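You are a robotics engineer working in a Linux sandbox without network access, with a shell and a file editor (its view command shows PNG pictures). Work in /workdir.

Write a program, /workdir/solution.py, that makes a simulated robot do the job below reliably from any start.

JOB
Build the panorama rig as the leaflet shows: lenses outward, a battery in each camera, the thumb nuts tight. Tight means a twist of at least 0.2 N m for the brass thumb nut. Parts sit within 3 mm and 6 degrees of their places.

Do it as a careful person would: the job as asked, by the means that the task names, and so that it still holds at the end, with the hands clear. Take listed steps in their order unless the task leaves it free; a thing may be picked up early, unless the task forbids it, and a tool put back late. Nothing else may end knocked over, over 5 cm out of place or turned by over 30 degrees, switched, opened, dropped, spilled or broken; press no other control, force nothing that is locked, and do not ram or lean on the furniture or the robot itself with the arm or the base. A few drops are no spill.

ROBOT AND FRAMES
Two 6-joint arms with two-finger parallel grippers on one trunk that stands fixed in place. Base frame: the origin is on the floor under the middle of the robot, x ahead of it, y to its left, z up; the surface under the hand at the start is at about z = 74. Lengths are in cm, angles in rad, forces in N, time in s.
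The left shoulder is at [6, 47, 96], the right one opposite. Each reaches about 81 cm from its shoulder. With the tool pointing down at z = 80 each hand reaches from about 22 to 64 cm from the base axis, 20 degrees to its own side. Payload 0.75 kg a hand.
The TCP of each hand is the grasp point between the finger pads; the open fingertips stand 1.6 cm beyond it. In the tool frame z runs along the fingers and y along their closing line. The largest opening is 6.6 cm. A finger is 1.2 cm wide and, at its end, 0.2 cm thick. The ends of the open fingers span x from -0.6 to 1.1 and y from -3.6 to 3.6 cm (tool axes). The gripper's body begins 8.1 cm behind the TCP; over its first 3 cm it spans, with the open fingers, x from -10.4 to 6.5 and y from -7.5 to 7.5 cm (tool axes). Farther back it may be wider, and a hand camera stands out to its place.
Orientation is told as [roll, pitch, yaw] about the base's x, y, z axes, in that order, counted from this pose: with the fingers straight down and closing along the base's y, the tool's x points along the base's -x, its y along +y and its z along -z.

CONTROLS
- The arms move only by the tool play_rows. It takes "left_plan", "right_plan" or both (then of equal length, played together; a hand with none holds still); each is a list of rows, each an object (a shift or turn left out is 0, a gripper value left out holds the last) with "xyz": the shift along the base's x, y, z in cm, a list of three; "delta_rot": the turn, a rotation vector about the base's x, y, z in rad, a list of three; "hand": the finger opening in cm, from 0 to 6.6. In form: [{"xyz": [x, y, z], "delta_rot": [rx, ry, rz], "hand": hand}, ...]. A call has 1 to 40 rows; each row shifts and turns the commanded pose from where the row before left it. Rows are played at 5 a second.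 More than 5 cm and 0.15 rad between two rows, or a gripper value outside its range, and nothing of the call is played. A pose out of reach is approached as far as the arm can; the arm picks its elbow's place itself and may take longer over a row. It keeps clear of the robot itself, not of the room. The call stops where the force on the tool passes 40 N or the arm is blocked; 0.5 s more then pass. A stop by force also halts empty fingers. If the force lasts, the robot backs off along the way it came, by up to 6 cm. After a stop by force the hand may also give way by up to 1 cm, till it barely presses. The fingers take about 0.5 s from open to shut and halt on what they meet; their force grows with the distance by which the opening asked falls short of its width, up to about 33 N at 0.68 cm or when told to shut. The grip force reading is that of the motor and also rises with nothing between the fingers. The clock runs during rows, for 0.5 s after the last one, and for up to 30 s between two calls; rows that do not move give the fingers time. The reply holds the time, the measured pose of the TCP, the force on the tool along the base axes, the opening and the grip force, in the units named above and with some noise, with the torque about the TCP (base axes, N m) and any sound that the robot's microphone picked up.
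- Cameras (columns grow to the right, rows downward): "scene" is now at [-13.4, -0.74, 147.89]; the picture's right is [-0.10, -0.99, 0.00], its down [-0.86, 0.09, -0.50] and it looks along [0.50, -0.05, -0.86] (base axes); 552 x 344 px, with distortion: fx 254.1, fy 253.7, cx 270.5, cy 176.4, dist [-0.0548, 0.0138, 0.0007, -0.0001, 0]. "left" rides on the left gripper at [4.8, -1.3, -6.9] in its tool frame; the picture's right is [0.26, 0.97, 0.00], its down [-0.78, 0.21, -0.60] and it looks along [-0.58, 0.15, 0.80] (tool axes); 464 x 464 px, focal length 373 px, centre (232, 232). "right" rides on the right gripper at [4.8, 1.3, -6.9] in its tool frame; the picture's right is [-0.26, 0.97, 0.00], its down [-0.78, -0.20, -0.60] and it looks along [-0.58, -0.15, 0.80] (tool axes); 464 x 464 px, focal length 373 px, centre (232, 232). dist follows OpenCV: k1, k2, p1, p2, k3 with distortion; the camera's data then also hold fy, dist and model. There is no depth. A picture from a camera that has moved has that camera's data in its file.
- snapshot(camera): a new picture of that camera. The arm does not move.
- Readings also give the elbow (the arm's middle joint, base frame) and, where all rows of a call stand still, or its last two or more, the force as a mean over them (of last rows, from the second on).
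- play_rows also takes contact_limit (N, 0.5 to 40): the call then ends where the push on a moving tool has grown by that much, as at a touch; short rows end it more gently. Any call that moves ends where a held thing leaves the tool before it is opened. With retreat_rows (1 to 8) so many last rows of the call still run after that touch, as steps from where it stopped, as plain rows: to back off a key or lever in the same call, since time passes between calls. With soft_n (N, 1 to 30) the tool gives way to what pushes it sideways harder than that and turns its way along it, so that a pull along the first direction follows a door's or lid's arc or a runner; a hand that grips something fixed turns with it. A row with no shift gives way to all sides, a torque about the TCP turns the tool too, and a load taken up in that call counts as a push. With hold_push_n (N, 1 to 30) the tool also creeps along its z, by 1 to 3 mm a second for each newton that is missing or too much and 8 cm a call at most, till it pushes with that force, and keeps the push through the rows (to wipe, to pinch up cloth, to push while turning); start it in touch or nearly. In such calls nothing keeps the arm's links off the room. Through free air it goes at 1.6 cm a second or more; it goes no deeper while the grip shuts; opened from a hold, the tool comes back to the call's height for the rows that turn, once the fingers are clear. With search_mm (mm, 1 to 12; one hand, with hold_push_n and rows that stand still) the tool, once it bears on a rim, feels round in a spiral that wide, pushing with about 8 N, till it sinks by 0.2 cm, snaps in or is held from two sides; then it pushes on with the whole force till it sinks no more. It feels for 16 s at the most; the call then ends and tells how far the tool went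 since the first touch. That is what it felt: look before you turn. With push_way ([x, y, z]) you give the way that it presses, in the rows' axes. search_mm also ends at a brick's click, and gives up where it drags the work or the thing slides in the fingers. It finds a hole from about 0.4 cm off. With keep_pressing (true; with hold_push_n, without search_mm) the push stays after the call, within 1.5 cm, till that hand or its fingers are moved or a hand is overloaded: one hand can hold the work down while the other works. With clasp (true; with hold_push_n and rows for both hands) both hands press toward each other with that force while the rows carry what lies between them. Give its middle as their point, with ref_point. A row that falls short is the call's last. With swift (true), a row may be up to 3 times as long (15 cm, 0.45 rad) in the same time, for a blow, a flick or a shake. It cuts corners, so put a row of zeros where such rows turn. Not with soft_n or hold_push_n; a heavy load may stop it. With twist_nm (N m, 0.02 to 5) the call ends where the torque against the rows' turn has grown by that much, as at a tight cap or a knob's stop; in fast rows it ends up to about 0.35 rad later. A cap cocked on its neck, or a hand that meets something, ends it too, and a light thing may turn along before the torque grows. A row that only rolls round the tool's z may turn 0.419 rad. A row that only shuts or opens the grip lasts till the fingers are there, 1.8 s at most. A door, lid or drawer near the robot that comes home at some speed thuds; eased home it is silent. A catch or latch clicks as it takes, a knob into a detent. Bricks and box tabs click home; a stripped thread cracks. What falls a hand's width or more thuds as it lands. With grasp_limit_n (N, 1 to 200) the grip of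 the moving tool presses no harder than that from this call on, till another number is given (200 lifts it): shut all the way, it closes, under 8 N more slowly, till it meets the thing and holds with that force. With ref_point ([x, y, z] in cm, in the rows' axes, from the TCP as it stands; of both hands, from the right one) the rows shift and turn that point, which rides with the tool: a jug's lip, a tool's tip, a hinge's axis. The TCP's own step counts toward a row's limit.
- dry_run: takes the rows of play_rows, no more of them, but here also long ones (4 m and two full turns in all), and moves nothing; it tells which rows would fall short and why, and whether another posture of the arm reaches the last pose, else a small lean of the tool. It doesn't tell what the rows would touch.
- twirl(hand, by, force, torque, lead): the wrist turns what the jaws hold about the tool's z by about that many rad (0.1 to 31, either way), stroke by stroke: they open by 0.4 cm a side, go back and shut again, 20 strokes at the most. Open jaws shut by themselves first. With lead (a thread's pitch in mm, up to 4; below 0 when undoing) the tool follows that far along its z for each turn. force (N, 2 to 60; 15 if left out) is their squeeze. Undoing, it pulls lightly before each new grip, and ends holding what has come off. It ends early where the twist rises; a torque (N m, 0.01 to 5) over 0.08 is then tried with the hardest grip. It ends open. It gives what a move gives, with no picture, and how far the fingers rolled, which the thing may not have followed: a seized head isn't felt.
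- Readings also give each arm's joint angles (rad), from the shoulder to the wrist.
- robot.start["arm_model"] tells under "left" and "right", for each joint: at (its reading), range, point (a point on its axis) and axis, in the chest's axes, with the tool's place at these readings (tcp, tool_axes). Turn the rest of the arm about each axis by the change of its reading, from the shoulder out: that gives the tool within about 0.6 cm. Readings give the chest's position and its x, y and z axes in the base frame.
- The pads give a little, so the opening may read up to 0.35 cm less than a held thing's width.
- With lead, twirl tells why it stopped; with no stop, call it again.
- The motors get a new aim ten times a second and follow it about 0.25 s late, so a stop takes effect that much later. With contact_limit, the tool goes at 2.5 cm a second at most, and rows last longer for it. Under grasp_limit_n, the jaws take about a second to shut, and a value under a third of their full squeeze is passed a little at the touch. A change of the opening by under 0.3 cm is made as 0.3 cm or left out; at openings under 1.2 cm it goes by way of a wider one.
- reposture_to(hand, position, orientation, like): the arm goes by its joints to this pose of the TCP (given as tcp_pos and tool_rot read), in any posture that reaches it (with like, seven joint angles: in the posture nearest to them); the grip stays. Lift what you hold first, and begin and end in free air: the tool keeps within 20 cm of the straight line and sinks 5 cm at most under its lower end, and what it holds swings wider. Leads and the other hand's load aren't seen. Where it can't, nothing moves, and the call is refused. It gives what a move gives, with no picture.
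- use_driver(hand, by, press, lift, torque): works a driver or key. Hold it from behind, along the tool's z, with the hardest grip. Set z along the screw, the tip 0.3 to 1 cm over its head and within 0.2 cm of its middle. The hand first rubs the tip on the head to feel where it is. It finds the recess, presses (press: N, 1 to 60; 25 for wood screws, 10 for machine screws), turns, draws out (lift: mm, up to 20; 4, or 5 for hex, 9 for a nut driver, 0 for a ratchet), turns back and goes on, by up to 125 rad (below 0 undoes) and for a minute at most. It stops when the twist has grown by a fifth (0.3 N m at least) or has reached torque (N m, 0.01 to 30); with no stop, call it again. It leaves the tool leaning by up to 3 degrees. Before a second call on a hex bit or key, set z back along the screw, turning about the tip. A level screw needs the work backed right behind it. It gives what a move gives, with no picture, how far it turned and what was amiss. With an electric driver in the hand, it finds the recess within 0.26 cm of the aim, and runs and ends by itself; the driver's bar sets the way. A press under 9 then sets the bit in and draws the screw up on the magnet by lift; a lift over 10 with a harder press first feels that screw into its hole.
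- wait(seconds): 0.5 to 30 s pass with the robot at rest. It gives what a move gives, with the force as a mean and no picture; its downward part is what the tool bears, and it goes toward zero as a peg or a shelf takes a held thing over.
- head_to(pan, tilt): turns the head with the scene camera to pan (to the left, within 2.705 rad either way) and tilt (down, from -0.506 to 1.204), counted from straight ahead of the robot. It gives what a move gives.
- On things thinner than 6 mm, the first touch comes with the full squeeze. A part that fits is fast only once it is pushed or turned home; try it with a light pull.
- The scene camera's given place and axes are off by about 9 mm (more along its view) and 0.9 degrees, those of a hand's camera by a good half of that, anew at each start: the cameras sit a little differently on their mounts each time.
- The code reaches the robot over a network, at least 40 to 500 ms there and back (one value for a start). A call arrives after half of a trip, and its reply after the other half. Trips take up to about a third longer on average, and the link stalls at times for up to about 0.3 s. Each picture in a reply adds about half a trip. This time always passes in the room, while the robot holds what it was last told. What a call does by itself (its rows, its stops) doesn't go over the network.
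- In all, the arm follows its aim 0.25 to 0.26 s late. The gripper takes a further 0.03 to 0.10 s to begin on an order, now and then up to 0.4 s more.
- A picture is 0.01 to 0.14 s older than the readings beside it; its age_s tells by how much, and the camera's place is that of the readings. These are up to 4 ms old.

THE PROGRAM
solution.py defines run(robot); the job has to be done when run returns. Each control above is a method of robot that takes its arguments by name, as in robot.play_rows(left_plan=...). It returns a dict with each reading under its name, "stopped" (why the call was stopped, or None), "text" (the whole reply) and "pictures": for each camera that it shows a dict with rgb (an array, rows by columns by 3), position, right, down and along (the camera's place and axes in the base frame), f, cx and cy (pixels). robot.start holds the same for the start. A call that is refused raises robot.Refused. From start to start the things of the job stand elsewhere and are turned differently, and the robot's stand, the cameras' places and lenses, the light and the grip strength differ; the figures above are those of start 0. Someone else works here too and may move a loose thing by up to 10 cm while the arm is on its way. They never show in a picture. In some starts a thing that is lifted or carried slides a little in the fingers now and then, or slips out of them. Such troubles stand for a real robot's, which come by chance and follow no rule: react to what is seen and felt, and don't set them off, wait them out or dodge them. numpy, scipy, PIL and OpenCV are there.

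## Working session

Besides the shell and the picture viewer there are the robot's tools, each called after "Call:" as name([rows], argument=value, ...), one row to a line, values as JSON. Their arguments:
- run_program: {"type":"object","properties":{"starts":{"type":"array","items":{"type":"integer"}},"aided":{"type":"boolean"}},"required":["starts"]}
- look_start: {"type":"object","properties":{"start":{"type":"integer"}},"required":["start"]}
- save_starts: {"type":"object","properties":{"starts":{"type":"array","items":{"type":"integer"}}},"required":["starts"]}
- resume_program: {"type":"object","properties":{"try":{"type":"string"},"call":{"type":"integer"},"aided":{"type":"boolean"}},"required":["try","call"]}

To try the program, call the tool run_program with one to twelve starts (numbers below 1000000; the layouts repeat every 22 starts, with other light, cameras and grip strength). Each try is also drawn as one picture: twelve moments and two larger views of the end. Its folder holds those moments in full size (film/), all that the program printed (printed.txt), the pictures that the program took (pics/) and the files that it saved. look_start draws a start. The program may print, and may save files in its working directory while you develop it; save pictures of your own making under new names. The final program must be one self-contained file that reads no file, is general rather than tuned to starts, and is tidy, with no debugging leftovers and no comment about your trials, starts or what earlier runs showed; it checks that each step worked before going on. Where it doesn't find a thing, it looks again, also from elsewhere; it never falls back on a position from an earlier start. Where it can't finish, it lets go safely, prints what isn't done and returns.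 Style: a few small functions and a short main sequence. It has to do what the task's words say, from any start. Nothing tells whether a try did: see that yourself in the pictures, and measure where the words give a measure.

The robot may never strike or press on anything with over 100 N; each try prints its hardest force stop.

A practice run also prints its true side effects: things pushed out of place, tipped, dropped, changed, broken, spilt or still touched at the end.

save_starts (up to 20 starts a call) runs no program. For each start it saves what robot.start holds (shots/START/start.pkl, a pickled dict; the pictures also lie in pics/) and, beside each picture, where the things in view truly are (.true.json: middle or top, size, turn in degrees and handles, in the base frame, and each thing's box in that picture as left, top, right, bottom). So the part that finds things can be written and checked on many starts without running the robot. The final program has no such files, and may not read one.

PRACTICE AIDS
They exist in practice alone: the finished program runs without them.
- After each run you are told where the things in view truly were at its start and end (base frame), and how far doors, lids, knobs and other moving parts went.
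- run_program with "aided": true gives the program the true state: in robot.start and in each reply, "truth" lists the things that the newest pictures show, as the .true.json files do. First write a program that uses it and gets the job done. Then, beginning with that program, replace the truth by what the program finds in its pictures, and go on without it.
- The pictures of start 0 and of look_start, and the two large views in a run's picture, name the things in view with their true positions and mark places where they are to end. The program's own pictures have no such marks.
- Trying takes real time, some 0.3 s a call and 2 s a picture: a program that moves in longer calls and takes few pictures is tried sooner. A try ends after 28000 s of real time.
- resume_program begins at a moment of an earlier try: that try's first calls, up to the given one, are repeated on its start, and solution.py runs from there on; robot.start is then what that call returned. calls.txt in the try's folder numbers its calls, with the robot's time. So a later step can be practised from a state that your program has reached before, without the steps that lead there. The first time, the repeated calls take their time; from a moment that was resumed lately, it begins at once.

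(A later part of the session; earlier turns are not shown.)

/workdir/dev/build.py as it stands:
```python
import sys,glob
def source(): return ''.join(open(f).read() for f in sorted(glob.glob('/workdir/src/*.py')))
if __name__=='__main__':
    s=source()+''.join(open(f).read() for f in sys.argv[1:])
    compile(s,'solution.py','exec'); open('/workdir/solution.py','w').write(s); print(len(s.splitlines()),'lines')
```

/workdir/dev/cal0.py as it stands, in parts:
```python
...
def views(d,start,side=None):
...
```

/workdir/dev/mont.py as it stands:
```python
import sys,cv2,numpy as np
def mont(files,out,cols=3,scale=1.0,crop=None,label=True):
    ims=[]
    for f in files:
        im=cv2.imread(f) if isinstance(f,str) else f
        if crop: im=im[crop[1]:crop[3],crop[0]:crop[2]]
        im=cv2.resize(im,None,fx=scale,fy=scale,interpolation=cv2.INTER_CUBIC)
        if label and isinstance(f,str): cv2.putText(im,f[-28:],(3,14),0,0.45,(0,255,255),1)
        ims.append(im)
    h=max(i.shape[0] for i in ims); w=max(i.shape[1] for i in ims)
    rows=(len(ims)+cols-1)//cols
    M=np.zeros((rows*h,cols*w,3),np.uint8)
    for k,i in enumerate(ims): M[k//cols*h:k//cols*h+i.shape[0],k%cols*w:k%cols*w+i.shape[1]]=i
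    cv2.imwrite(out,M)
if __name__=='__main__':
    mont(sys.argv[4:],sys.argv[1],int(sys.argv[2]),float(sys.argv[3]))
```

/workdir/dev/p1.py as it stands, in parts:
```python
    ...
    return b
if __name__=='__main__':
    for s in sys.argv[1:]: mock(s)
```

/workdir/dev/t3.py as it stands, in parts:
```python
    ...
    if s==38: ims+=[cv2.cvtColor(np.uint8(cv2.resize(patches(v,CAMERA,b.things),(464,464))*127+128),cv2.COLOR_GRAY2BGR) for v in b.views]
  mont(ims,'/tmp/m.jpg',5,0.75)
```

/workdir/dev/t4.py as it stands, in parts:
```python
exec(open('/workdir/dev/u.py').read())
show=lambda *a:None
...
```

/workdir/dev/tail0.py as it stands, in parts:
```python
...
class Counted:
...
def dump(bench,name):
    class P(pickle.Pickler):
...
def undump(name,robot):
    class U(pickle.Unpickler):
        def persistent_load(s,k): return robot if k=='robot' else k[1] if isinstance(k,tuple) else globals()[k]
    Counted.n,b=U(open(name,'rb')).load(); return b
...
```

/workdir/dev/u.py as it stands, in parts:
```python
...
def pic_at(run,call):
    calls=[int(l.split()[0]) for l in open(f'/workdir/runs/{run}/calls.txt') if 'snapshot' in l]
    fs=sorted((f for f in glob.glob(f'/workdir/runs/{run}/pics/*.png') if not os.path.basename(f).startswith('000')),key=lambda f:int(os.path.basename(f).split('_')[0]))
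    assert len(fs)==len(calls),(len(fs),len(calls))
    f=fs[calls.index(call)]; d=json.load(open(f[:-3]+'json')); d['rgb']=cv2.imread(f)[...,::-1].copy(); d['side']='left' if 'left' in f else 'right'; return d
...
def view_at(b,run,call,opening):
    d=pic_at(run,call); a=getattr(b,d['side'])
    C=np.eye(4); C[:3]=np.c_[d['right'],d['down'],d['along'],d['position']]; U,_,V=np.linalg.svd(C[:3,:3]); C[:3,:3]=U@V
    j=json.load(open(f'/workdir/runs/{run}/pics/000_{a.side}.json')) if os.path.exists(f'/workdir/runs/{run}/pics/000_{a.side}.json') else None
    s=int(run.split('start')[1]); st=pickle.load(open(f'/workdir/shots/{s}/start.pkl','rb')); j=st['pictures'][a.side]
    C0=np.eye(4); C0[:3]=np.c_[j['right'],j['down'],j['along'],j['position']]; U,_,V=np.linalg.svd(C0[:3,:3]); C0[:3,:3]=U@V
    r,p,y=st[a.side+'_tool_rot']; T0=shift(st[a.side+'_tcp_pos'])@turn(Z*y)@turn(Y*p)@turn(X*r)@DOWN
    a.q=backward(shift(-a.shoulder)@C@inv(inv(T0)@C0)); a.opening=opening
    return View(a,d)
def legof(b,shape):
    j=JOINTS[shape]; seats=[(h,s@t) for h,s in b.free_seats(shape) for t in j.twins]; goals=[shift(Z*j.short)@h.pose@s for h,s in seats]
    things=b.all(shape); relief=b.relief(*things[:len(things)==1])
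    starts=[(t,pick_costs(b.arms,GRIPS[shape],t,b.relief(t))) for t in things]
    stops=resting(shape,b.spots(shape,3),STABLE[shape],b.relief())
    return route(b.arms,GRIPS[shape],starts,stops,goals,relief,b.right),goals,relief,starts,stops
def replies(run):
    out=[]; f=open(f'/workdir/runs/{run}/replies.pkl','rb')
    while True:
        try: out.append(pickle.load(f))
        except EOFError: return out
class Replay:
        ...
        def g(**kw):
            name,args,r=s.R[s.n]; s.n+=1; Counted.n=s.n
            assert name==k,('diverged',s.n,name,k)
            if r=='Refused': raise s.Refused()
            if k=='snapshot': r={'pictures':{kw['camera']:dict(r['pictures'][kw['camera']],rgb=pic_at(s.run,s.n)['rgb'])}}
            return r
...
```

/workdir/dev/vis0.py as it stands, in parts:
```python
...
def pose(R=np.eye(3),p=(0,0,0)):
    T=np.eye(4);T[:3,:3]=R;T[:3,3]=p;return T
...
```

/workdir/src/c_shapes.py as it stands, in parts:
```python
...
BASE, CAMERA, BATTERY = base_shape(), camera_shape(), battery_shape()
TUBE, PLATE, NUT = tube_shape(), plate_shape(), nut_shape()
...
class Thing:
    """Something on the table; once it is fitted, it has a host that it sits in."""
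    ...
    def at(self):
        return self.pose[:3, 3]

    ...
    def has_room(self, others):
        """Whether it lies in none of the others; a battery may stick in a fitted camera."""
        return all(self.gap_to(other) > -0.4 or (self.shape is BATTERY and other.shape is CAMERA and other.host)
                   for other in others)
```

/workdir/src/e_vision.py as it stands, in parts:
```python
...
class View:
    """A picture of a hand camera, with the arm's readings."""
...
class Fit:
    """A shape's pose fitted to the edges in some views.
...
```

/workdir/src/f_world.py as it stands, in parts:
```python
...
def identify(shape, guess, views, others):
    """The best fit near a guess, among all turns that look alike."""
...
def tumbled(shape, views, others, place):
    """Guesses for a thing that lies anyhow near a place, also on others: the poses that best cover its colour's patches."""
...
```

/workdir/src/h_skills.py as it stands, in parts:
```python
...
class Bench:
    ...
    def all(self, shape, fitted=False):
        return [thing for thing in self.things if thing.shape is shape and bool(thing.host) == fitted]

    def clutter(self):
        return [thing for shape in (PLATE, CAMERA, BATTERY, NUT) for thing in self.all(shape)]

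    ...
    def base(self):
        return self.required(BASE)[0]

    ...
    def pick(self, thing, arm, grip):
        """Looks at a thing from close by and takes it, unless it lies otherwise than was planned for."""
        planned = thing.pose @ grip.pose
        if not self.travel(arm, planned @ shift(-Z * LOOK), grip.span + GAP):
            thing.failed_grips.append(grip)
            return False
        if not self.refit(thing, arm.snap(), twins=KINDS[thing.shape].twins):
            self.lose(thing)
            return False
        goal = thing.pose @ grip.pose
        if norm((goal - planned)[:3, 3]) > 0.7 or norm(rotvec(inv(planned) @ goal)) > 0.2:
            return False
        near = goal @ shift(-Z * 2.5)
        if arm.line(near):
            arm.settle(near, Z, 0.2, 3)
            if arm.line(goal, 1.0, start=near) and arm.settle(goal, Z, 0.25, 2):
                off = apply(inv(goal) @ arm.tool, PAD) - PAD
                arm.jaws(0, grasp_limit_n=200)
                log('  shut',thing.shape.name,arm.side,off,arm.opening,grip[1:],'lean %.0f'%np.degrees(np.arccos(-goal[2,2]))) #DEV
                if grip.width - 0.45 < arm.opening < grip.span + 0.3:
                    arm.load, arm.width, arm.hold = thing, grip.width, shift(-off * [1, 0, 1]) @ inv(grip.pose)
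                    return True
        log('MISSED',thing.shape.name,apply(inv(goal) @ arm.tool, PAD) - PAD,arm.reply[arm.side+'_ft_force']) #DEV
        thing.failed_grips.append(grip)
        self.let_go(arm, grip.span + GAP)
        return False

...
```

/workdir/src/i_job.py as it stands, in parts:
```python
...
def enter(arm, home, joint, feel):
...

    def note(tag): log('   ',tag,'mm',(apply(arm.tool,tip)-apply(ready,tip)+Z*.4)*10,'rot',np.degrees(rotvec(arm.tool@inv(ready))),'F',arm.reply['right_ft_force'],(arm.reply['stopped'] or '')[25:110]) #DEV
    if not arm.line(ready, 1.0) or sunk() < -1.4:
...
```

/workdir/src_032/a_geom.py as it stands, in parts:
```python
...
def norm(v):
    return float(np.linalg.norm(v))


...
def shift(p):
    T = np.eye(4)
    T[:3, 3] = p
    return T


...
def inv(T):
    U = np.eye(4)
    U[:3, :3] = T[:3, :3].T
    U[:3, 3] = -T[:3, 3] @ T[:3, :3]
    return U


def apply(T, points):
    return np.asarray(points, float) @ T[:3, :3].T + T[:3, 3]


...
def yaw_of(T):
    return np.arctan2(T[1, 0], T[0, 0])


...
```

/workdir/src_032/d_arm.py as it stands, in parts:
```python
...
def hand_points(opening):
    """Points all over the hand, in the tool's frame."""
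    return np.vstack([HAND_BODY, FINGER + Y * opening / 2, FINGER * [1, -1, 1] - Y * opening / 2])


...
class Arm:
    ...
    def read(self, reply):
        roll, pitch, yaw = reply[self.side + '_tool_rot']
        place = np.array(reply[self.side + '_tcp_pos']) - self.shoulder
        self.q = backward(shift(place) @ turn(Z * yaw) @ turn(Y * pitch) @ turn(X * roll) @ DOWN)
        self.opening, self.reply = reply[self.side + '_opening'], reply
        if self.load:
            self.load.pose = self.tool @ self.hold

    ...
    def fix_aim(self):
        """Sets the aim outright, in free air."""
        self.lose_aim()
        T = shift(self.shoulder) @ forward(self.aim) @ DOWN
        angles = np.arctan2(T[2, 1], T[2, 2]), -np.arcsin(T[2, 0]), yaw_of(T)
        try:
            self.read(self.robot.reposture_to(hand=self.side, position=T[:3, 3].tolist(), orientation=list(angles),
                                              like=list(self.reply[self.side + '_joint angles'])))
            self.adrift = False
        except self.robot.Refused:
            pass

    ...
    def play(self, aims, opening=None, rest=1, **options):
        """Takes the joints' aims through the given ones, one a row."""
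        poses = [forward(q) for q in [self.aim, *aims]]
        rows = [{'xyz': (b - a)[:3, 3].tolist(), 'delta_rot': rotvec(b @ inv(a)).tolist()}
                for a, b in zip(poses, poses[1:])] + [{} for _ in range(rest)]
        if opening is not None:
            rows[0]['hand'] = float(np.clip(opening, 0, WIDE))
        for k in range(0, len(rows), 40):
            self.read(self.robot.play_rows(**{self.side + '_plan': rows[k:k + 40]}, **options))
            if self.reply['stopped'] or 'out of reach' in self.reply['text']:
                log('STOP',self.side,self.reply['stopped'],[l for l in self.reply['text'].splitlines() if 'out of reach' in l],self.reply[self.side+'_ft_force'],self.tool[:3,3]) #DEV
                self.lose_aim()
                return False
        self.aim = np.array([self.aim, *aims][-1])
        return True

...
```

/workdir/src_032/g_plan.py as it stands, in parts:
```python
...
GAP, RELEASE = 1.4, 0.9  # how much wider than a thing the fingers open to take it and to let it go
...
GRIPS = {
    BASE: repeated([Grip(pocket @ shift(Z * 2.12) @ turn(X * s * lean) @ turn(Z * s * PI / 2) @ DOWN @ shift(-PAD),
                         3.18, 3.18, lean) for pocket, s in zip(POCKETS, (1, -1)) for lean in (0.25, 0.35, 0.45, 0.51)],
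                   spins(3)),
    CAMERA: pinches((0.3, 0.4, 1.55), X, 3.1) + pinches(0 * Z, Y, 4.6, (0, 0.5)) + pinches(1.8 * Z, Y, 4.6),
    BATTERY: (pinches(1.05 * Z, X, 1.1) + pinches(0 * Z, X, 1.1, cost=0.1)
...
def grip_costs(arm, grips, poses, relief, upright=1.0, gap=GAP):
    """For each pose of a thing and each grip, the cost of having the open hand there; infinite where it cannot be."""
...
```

```bash
cd /workdir; cat > dev/t6.py <<'E'
exec(open('/workdir/dev/u.py').read())
def tr(run,a,b,side='right'):
    R=replies(run); print('==',run)
    for k in range(a-1,b):
        n,kw,r=R[k]
        if n=='snapshot' or r=='Refused': print(k+1,n); continue
        rows=kw.get(side+'_plan',[])
        print(k+1,n[:4],len(rows),np.sum([x.get('xyz',[0,0,0]) for x in rows] or [[0,0,0]],0).round(1),r[side+'_tcp_pos'],np.round(np.delete(r[side+'_joint angles'],2),2),'el',r[side+'_elbow'],'F',r[side+'_ft_force'],(r['stopped'] or '')[10:70],[l for l in r['text'].splitlines() if 'sound' in l or 'keep' in l or 'clear' in l])
if __name__=='__main__':
    tr('033_start11',908,923); tr('033_start11',801,806); tr('033_start3',887,894); tr('033_start8',422,427); tr('033_start11',381,386,'left')
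E
python3 dev/t6.py
```

```text
== 033_start11
908 play 40 [ 1.1 -5.5 -2.3] [61.18, -51.22, 95.7] [-0.07  0.79  0.69 -0.01  1.66 -0.12] el [31.41, -48.8, 112.9] F [-18.7, 1.8, -3.7]  []
909 play 40 [-2.3 -5.2  7. ] [59.86, -53.37, 101.23] [-0.12  0.75  0.58 -0.    1.8   2.03] el [30.59, -49.91, 113.98] F [11.3, 7.3, -1.3]  []
910 play 9 [ 0.1 -0.8 -1.9] [59.71, -55.5, 100.76] [-0.15  0.76  0.57 -0.01  1.8   2.36] el [30.68, -50.79, 113.61] F [8.6, 4.8, 5.3]  []
911 snapshot
912 play 3 [-0.7  0.1  2.8] [59.25, -55.38, 101.57] [-0.16  0.75  0.56  0.    1.82  2.37] el [30.5, -50.93, 113.9] F [2.0, 6.4, -7.8]  []
913 play 15 [-4.  -1.7 -4.5] [55.89, -52.97, 100.93] [-0.11  0.46  1.08 -0.01  1.52  1.44] el [24.71, -49.1, 120.11] F [6.4, 19.8, 16.9]  []
914 snapshot
915 play 5 [ 0.1 -0.   1.6] [55.46, -52.69, 101.07] [-0.12  0.49  1.04  0.    1.59  1.45] el [25.19, -49.2, 119.72] F [-18.8, 22.8, -3.4]  []
916 repo 0 [0 0 0] [55.59, -52.56, 101.06] [-0.11  0.49  1.03  0.01  1.59  1.45] el [25.19, -49.2, 119.72] F [11.6, -1.4, 3.3]  []
917 play 17 [-5.  -6.4  3. ] [51.3, -56.55, 105.06] [-0.2   0.35  1.12 -0.01  1.65  0.09] el [21.59, -50.19, 122.11] F [9.3, 8.6, 8.9]  []
918 snapshot
919 play 18 [-0.4 -7.  -3.1] [53.09, -56.48, 102.44] [-0.2   0.45  1.05  0.01  1.66 -0.58] el [24.11, -50.8, 120.28] F [12.2, -2.5, 4.7]  row 9 (right hand): the force on the tool passed its limit  []
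920 play 5 [0.1 0.  1.8] [52.85, -56.43, 104.66] [-0.2   0.45  0.97  0.01  1.74 -0.56] el [24.11, -50.8, 120.28] F [-13.2, 3.4, -6.1]  []
921 repo 0 [0 0 0] [52.8, -56.4, 104.68] [-0.2   0.45  0.97  0.01  1.74 -0.56] el [24.11, -50.8, 120.28] F [-3.0, 0.1, -1.6]  []
922 play 19 [  1.4 -12.6  -1.3] [55.67, -57.78, 104.6] [-0.22  0.62  0.69  0.03  1.86 -1.49] el [27.78, -52.0, 116.9] F [14.3, -2.4, 5.3]  row 11 (right hand): the force on the tool passed its limit []
923 play 5 [-0.1  0.1  1.5] [55.23, -57.67, 106.54] [-0.22  0.63  0.61  0.03  1.93 -1.49] el [28.01, -51.99, 116.69] F [-18.2, 4.3, -8.4]  []
== 033_start11
801 snapshot
802 play 21 [  4.9 -14.2   0.6] [53.8, -27.13, 96.4] [ 0.4   0.58  1.03 -0.01  1.51 -0.84] el [25.81, -38.62, 117.69] F [14.6, 7.2, 1.4]  []
803 snapshot
804 play 18 [8.8 0.4 0.2] [62.3, -26.82, 97.36] [ 0.33  0.77  0.69  0.03  1.44 -2.4 ] el [29.8, -38.69, 113.41] F [-19.1, -5.8, -5.0]  []
805 snapshot
806 play 5 [ 0.  -0.   1.5] [62.52, -26.92, 98.88] [ 0.33  0.82  0.55  0.03  1.54 -2.4 ] el [30.6, -38.61, 112.2] F [-19.8, -6.6, -5.2]  []
== 033_start3
887 snapshot
888 play 5 [ 0.4 -0.1  1.9] [54.54, -55.02, 101.2] [-0.13  0.49  1.04 -0.07  1.62  0.03] el [25.09, -49.59, 119.7] F [-10.9, 2.2, -4.1]  []
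889 play 16 [ 1.4 -5.4  1.3] [56.79, -58.63, 102.96] [-0.2   0.64  0.71 -0.06  1.79 -1.36] el [28.3, -51.62, 116.41] F [13.9, 5.2, 11.1]  []
890 snapshot
891 play 12 [ 1.9 -6.3 -1.6] [59.54, -57.38, 102.34] [-0.18  0.74  0.56 -0.04  1.79 -2.1 ] el [30.21, -51.43, 114.19] F [19.6, -3.6, 5.1]  row 9 (right hand): the arm was blocked; the commanded pose []
892 play 3 [-1.2  0.2  1.9] [58.38, -57.17, 104.13] [-0.18  0.68  0.6  -0.04  1.81 -2.1 ] el [29.2, -51.19, 115.5] F [11.2, -1.0, 1.9]  []
893 repo 0 [0 0 0] [58.38, -57.16, 104.2] [-0.18  0.68  0.59 -0.04  1.81 -2.1 ] el [29.2, -51.19, 115.5] F [3.6, -0.8, 1.7]  []
894 play 39 [-19.8  45.7 -18.3] [38.51, -11.88, 85.72] [ 0.84  0.55  1.46 -0.06  1.14 -0.74] el [19.79, -31.39, 118.38] F [9.4, 8.6, -2.9]  []
== 033_start8
422 snapshot
423 play 0 [0 0 0] [29.09, -38.44, 100.42] [ 0.35 -0.34  2.1   0.    1.4   0.28] el [2.02, -48.51, 126.31] F [1.8, 1.5, 0.5]  []
424 play 0 [0 0 0] [29.09, -38.44, 100.43] [ 0.35 -0.34  2.1   0.    1.4   0.28] el [2.02, -48.51, 126.31] F [0.2, 1.0, -1.2]  []
425 play 30 [ 14.7  34.8 -12.9] [43.92, -4.16, 86.94] [ 0.85  0.97  0.64 -0.01  1.58 -0.26] el [24.59, -25.9, 108.1] F [-12.1, -13.2, -1.9]  []
426 snapshot
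427 play 4 [-0.2  0.5 -5.2] [43.78, -3.51, 82.01] [ 0.85  1.05  0.64  0.    1.51 -0.27] el [25.11, -25.08, 105.59] F [-0.1, -1.1, 2.3]  []
== 033_start11
381 play 0 [0 0 0] [29.23, 38.74, 100.21] [ 0.36 -0.33  2.11 -0.02  1.39  0.41] el [2.13, 48.39, 126.29] F [0.5, -1.1, 0.1]  []
382 play 33 [  7.5 -40.9 -17.9] [36.97, -1.62, 81.71] [ 1.12  0.65  1.66 -1.2   0.36  1.54] el [16.0, 26.4, 116.31] F [-2.7, 7.6, 4.7]  []
383 snapshot
384 play 6 [ 2.9 -1.7 -3.3] [39.21, -3.61, 78.26] [ 1.09  0.79  1.52 -1.27  0.33  1.58] el [17.79, 24.3, 112.79] F [-4.4, 8.2, 4.8]  []
385 play 6 [ 1.7 -1.1 -2.1] [40.85, -4.87, 76.39] [ 1.08  0.88  1.41 -1.27  0.33  1.56] el [18.79, 23.2, 110.4] F [-5.5, 10.0, 8.2]  []
386 play 2 [0 0 0] [41.1, -4.77, 76.41] [ 1.07  0.88  1.41 -1.27  0.32  1.56] el [18.91, 23.3, 110.38] F [-3.0, 4.1, 7.0]  []
```

View /workdir/runs/033_start11/film.png

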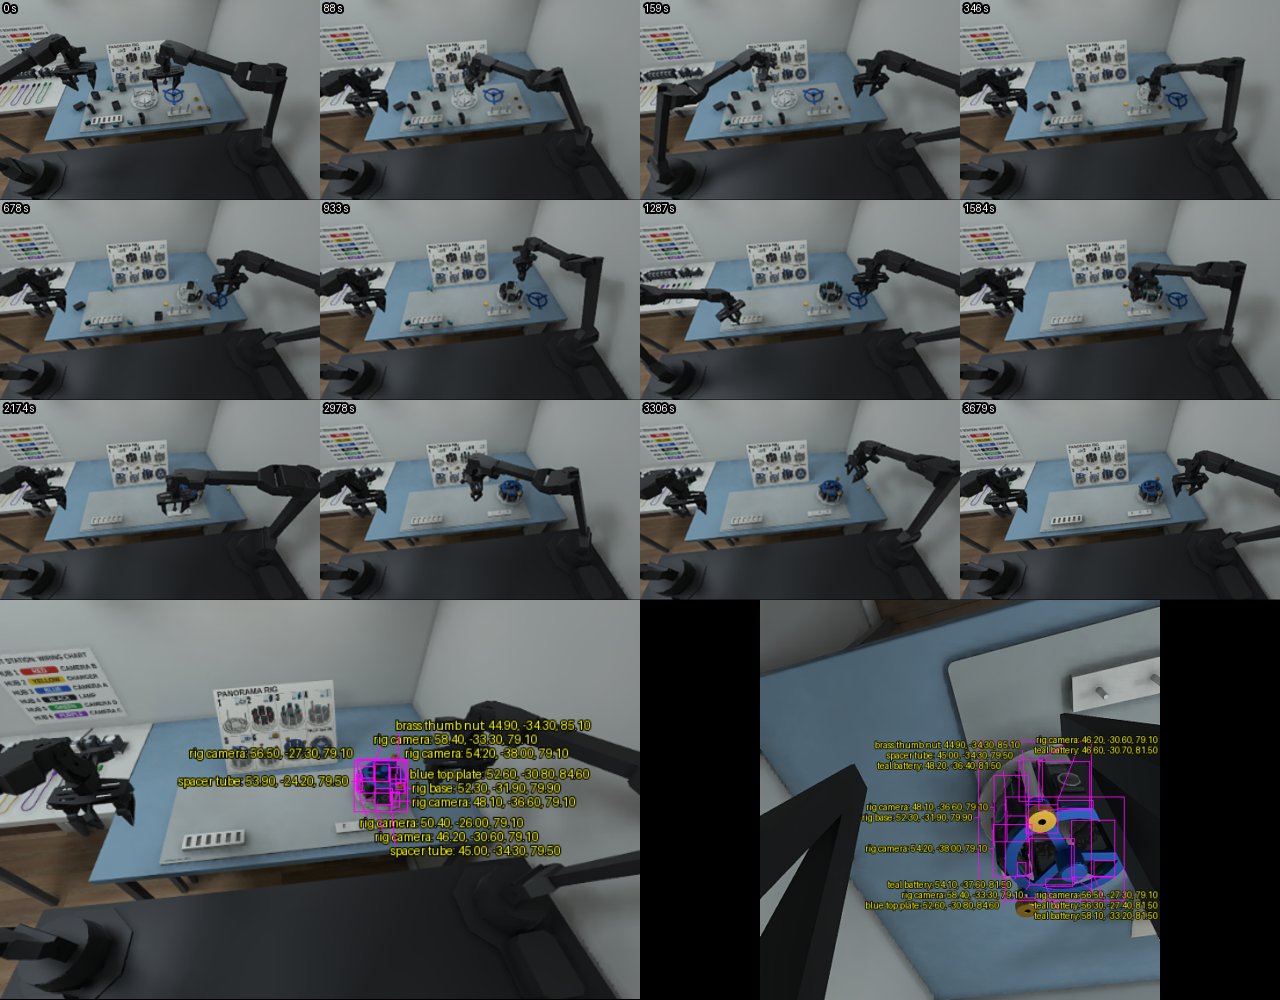

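```bash
cd /workdir; cat > dev/t7.py <<'E'
exec(open('/workdir/dev/u.py').read())
for run,calls in (('033_start11',(913,919,922,910,917)),('033_start3',(889,891))):
    b=undump(sorted(glob.glob(f'runs/{run}/s*.pkl'))[0],None); R=replies(run); print(run,b.mat.at,np.degrees(yaw_of(b.mat.pose)))
    for c in calls:
        b.right.read(R[c-1][2]); P=apply(inv(b.mat.pose)@b.right.tool,hand_points(6.6)); k=P[:,1].argmin(); print(c,P[k],hand_points(6.6)[k],R[c-1][2]['right_ft_force'])
for run in sorted(glob.glob('runs/03[23]_*')):
    run=run[5:]; b=undump(sorted(glob.glob(f'runs/{run}/s*.pkl'))[0],None); R=replies(run); ys=[]
    for k,(n,kw,r) in enumerate(R):
        if n=='play_rows':
            b.right.read(r); ys.append((apply(inv(b.mat.pose)@b.right.tool,hand_points(6.6))[:,1].min(),k+1))
    print(run,b.mat.at[:2].round(1),'survey %.1f'%min(y for y,k in ys if k<85),'all %.1f @%d'%min(ys))
E
python3 dev/t7.py
```

```text
033_start11 [49.14 -0.42 74.75] -0.2521470125858085
913 [  4.29 -63.76  34.01] [-10.7  -2.8  -7.8] [6.4, 19.8, 16.9]
919 [  5.09 -65.11  38.86] [  2.7   -7.9  -11.35] [12.2, -2.5, 4.7]
922 [  7.48 -65.49  40.15] [  6.9  -2.3 -10.5] [14.3, -2.4, 5.3]
910 [  4.07 -64.51  38.85] [-10.7   2.8 -12.8] [8.6, 4.8, 5.3]
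917 [  2.8  -64.8   41.77] [ -2.7   -7.9  -11.35] [9.3, 8.6, 8.9]
033_start3 [50.21 -0.92 74.75] 3.5891954537869957
889 [  1.92 -65.15  38.68] [  6.9  -2.3 -10.5] [13.9, 5.2, 11.1]
891 [  5.13 -64.31  38.  ] [  6.9   2.3 -10.5] [19.6, -3.6, 5.1]
032_start25 [50.2 -1. ] survey -64.2 all -64.2 @14
032_start26 [48.3 -9.1] survey -54.4 all -57.7 @617
032_start27 [47.8 -7.2] survey -57.0 all -59.0 @1220
032_start29 [ 49.2 -12. ] survey -51.8 all -59.0 @626
032_start33 [49.1 -0.5] survey -64.3 all -64.3 @14
032_start34 [49.2 -2.4] survey -62.0 all -62.0 @14
032_start35 [49.3  0.3] survey -64.1 all -64.1 @12
032_start36 [44.1 -7.4] survey -56.7 all -58.8 @607
032_start37 [44.  -6.9] survey -56.7 all -63.1 @122
032_start38 [49.5 -1.7] survey -62.4 all -62.4 @14
032_start39 [49.8 -0.1] survey -63.7 all -63.7 @14
032_start40 [44.3 -5.6] survey -58.1 all -58.9 @1317
033_start0 [44.7 -7.2] survey -56.5 all -58.8 @806
033_start1 [43.8 -6.9] survey -56.6 all -58.8 @97
033_start10 [43.5 -2.5] survey -61.4 all -61.4 @12
033_start11 [49.1 -0.4] survey -63.9 all -66.3 @1220
033_start2 [49.1 -7. ] survey -56.9 all -58.5 @941
033_start3 [50.2 -0.9] survey -63.7 all -65.1 @889
033_start4 [48.3 -9.1] survey -54.4 all -57.5 @102
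033_start5 [47.8 -7.3] survey -57.1 all -58.9 @752
033_start6 [48.6 -1.5] survey -63.0 all -63.0 @14
033_start7 [ 49.2 -12. ] survey -51.8 all -58.7 @112
033_start8 [49.9 -2. ] survey -61.9 all -63.0 @820
033_start9 [ 49.3 -12.3] survey -52.0 all -60.2 @743
```

```bash
cd /workdir; cat > dev/t1.py <<'E'
exec(open('/workdir/dev/u.py').read())
R=replies('033_start11')
for k in range(764,772): print(k+1,[l for l in R[k][2].get('text','').splitlines() if 'sound' in l or 'heard' in l or 'thud' in l])
ims=[]
for run,a,b in (('033_start11',769,780),('033_start4',419,430),('033_start6',444,456)):
    R=replies(run); ims+=[pic_at(run,c+1)['rgb'][...,::-1] for c in range(a,b) if R[c][0]=='snapshot'][:5]
mont(ims,'/tmp/m.jpg',5,0.8)
E
python3 dev/t1.py; ls runs/033_start11 | grep -v "^s[0-9]*.pkl"
```

```text
765 []
766 []
767 []
768 []
769 []
770 []
771 []
772 []
calls.txt
film
film.png
log.txt
ov
pics
printed.txt
replies.pkl
solution.py
```

View /tmp/m.jpg

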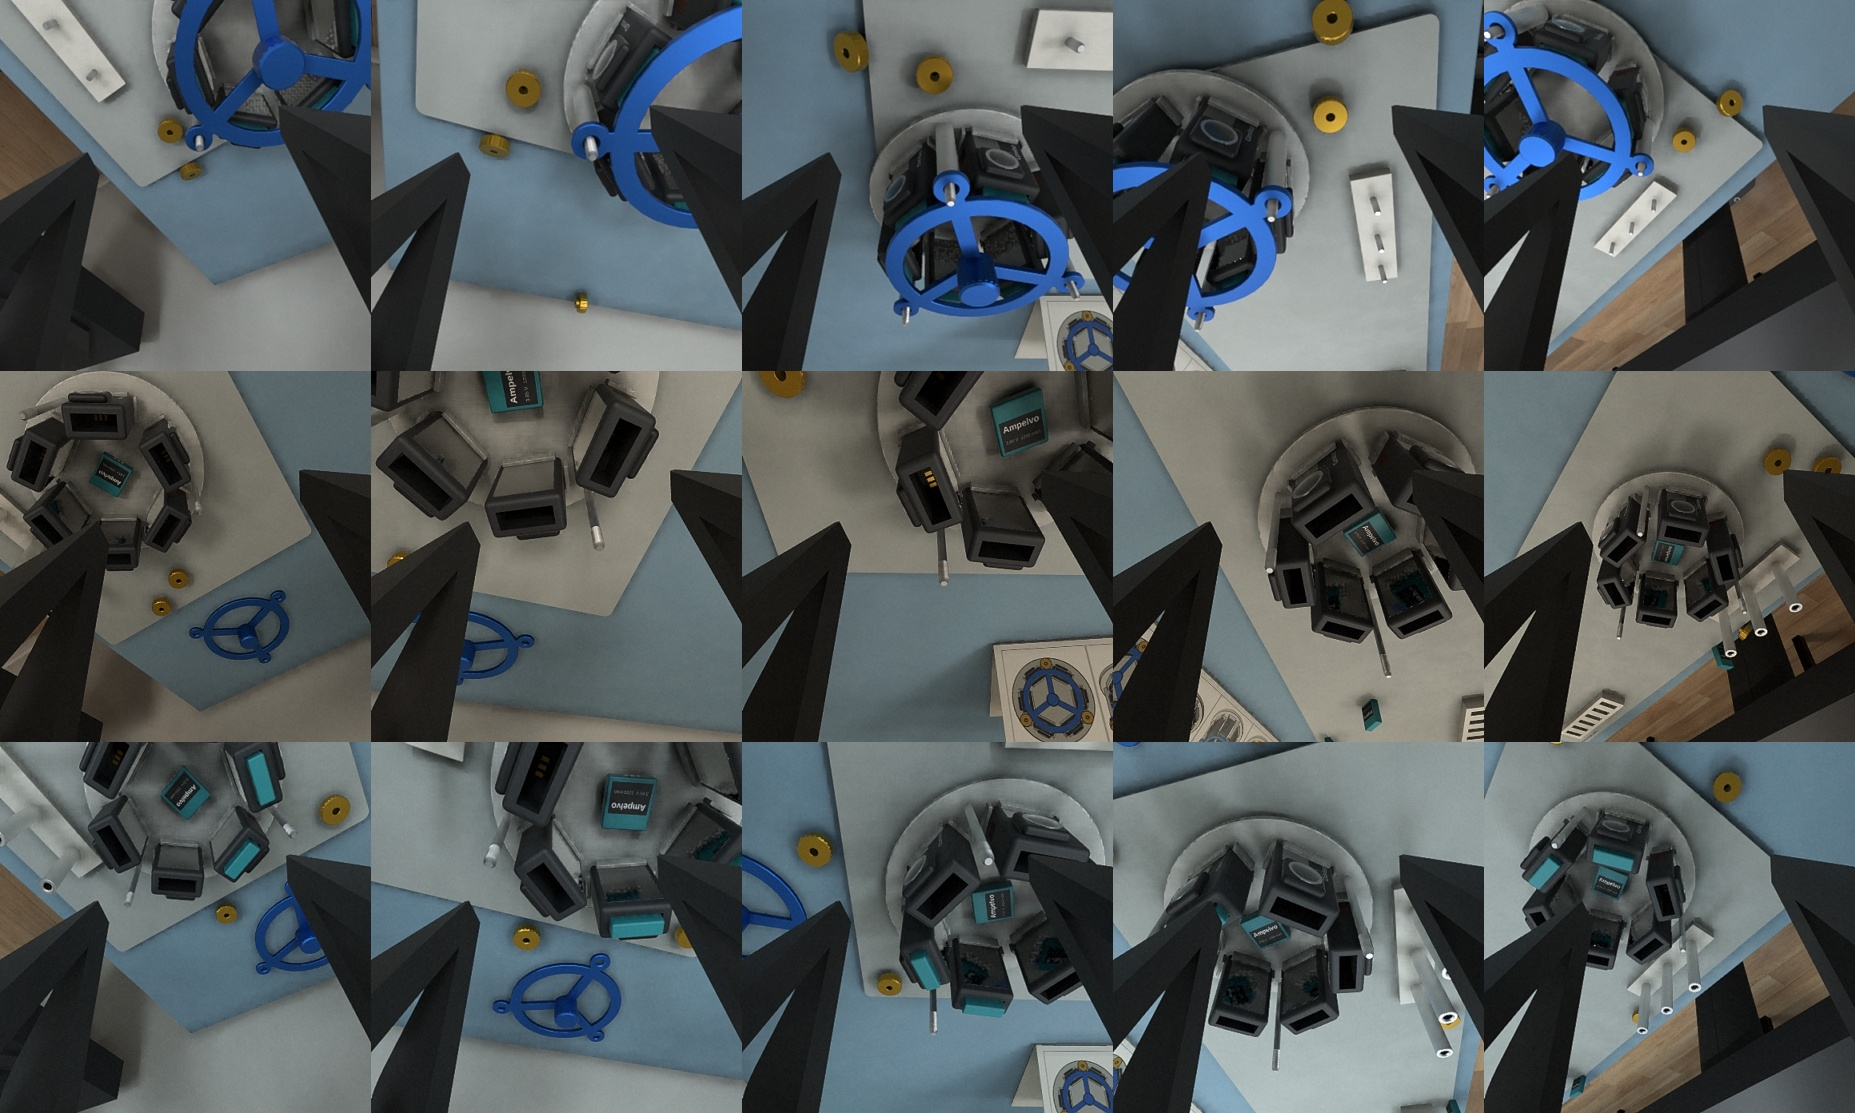

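```bash
cd /workdir; cat > dev/t2.py <<'E'
# collects (bench, views, lost) at the first search after a loss
exec(open('/workdir/dev/u.py').read())
def collect(run,state,a,b_,lost):
    b=undump(f'runs/{run}/s{state}.pkl',None); R=replies(run); b.views=[]
    for k in range(a,b_):
        if R[k][0]=='snapshot':
            side=R[k][1]['camera']; arm=getattr(b,side); j=k
            while R[j][0]=='snapshot': j-=1
            arm.read(R[j][2]); b.views.append(View(arm,dict(R[k][2]['pictures'][side],rgb=pic_at(run,k+1)['rgb'])))
    b.lost=Thing(lost[0],shift(lost[1])); b.things=[t for t in b.things if not(t.shape is lost[0] and not t.host and norm(t.at[:2]-lost[2])<4)]
    return b
if __name__=='__main__':
  for run,st,a,c,lost in (('033_start4',495,419,429,(BATTERY,[54.17,-34.98,81],(0,0))),('033_start6',455,444,455,(BATTERY,[47.17,-34.67,81],(51.2,-29.9)))):
    b=collect(run,st,a,c,lost); dump(b,f'dev/lost_{run[9:]}.pkl'); print(run,b.base.at)
    for p in tumbled(BATTERY,b.views,b.things,b.lost.at):
        f=identify(BATTERY,p,b.views,b.things); g=Fit(BATTERY,p,b.views,b.things,(12,8,5,3,2)); print(p[:3,3],p[2,:3],'|',g.pose[:3,3],g.pose[2,:3],round(g.support,2),'->',f.pose[:3,3],f.pose[2,:3],round(f.support,2),f.count,Thing(BATTERY,f.pose).has_room(b.things))
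E
python3 dev/t2.py
cat > dev/t8.py <<'E'
exec(open('/workdir/dev/u.py').read())
for run,st in (('033_start7',618),('033_start8',707)):
    b=undump(f'runs/{run}/s{st}.pkl',None); t=b.all(TUBE)[0]; print(t.pose)
    leg,goals,relief,starts,stops=legof(b,TUBE); pc=starts[0][1]; G=GRIPS[TUBE]
    sc=np.array([grip_costs(a,G,stops,relief) for a in b.arms]); gc=grip_costs(b.right,G,goals,relief,12,RELEASE)
    print(len(G),len(stops),'pick',np.isfinite(pc).sum(1),'stop',np.isfinite(sc).any(1).sum(1),'goal',np.isfinite(gc).any(0).sum(),'both',(np.isfinite(pc)&np.isfinite(sc).any(1)).sum(1))
    print('pick angles',sorted({(round(float(np.degrees(np.arccos(-g.pose[2,2])))),round(g.cost,2)) for g,c in zip(G,pc[1]) if np.isfinite(c)}))
    print('stop angles',sorted({(round(float(np.degrees(np.arccos(-g.pose[2,2])))),round(g.cost,2)) for g,c in zip(G,sc[1].min(0)) if np.isfinite(c)}))
E
python3 dev/t8.py
```

```text
033_start4 [ 50.08 -29.37  74.87]
[ 49.23 -29.16  74.97] [0.22 0.05 0.97] | [ 48.97 -29.38  75.25] [ 0.07 -0.06  1.  ] 0.81 -> [ 48.87 -29.4   75.32] [ 0.01  0.01 -1.  ] 0.79 113 False
[ 49.07 -29.16  74.98] [-0.14 -0.14  0.98] | [ 48.97 -29.39  75.25] [-0.07  0.06  1.  ] 0.81 -> [ 48.87 -29.4   75.33] [-0.   -0.01 -1.  ] 0.79 112 False
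[ 49.12 -29.03  75.01] [0.26 0.04 0.97] | [ 48.98 -29.38  75.25] [ 0.08 -0.06  1.  ] 0.8 -> [ 48.87 -29.4   75.32] [ 0.01  0.01 -1.  ] 0.8 111 False
[ 49.12 -29.01  75.12] [-0.21  0.18 -0.96] | [ 49.16 -29.32  75.32] [-0.21 -0.05 -0.98] 0.81 -> [ 48.87 -29.4   75.33] [-0.01 -0.01 -1.  ] 0.78 112 False
033_start6 [ 50.82 -29.2   74.87]
[ 51.48 -30.54  75.02] [ 0.22 -0.04 -0.98] | [ 51.3  -30.2   75.32] [-0.08  0.02 -1.  ] 0.74 -> [ 51.33 -30.3   75.33] [-0.01 -0.01  1.  ] 0.79 119 False
[ 51.48 -30.76  74.92] [-0.26 -0.02  0.96] | [ 51.32 -30.18  75.29] [0.09 0.   1.  ] 0.76 -> [ 51.33 -30.3   75.33] [0.01 0.01 1.  ] 0.8 118 False
[ 51.27 -30.8   75.04] [-0.25  0.15  0.96] | [ 51.32 -30.24  75.3 ] [0.05 0.01 1.  ] 0.76 -> [ 51.33 -30.3   75.33] [0.01 0.01 1.  ] 0.8 118 False
[ 51.28 -30.74  75.18] [ 0.26  0.1  -0.96] | [ 51.3  -30.13  75.31] [-0.13  0.01 -0.99] 0.76 -> [ 51.24 -29.9   75.38] [-0.3   0.01 -0.95] 0.7 153 True
[[  0.    -1.     0.01  36.68]
 [ -0.     0.01   1.   -31.85]
 [ -1.    -0.    -0.    74.65]
 [  0.     0.     0.     1.  ]]
route tube [inf]
1152 60 pick [0 0] stop [432 432] goal 200 both [0 0]
pick angles []
stop angles [(0, 0.0), (0, 0.2), (0, 0.32), (15, 0.0), (15, 0.2), (15, 0.32), (30, 0.0), (30, 0.2), (30, 0.32), (45, 0.0), (45, 0.2), (45, 0.32), (60, 0.0), (60, 0.2), (60, 0.32)]
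[[ -0.    -0.82  -0.58  55.94]
 [  0.01  -0.58   0.82 -50.05]
 [ -1.    -0.     0.01  74.77]
 [  0.     0.     0.     1.  ]]
route tube [inf]
1152 60 pick [0 0] stop [432 432] goal 224 both [0 0]
pick angles []
stop angles [(0, 0.0), (0, 0.2), (0, 0.32), (15, 0.0), (15, 0.2), (15, 0.32), (30, 0.0), (30, 0.2), (30, 0.32), (45, 0.0), (45, 0.2), (45, 0.32), (60, 0.0), (60, 0.2), (60, 0.32)]
```

```bash
cd /workdir; sed -i "s/(('033_start7',618),('033_start8',707))/(('033_start8',722),('033_start8',754))/" dev/t8.py; cat >> dev/t8.py <<'E'
    print([(x.shape.name,x.at.round(1)) for x in b.clutter()])
    R=np.array([g.pose for g in G]); T=t.pose@R; ok=np.isfinite(pc[1]); print('leans',np.unique(np.degrees(np.arccos(-T[ok,2,2])).round()))
E
python3 dev/t8.py; grep "route tube\|tube \[" runs/033_start8/log.txt | tail -12
```

```text
[[ -0.    -0.82  -0.58  55.94]
 [  0.01  -0.58   0.82 -50.05]
 [ -1.    -0.     0.01  74.77]
 [  0.     0.     0.     1.  ]]
route tube [inf]
1152 60 pick [0 6] stop [432 432] goal 224 both [0 0]
pick angles [(90, 0.2), (90, 0.32), (105, 0.2), (105, 0.32)]
stop angles [(0, 0.0), (0, 0.2), (0, 0.32), (15, 0.0), (15, 0.2), (15, 0.32), (30, 0.0), (30, 0.2), (30, 0.32), (45, 0.0), (45, 0.2), (45, 0.32), (60, 0.0), (60, 0.2), (60, 0.32)]
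[('plate', array([ 58.4, -15.8,  74.8])), ('nut', array([ 35.8, -11.1,  75.7])), ('nut', array([ 47.1, -15.4,  75.7])), ('nut', array([ 39.4, -45.6,  74.9]))]
leans [ 0. 15.]
[[ -0.    -0.82  -0.58  55.94]
 [  0.01  -0.58   0.82 -50.05]
 [ -1.    -0.     0.01  74.77]
 [  0.     0.     0.     1.  ]]
route tube [inf]
1152 60 pick [0 6] stop [432 432] goal 224 both [0 0]
pick angles [(90, 0.2), (90, 0.32), (105, 0.2), (105, 0.32)]
stop angles [(0, 0.0), (0, 0.2), (0, 0.32), (15, 0.0), (15, 0.2), (15, 0.32), (30, 0.0), (30, 0.2), (30, 0.32), (45, 0.0), (45, 0.2), (45, 0.32), (60, 0.0), (60, 0.2), (60, 0.32)]
[('plate', array([ 58.4, -15.8,  74.8])), ('nut', array([ 35.8, -11.1,  75.7])), ('nut', array([ 47.1, -15.4,  75.7])), ('nut', array([ 42.5, -50.8,  74.9]))]
leans [ 0. 15.]
[784] route tube [inf]
[807] route tube [inf]
[821] route tube [inf]
[835] route tube [inf]
[851] route tube [inf]
[867] route tube [inf]
[883] route tube [inf]
[905] route tube [inf]
[921] route tube [inf]
[937] route tube [inf]
[952] route tube [inf]
[969] route tube [inf]
```

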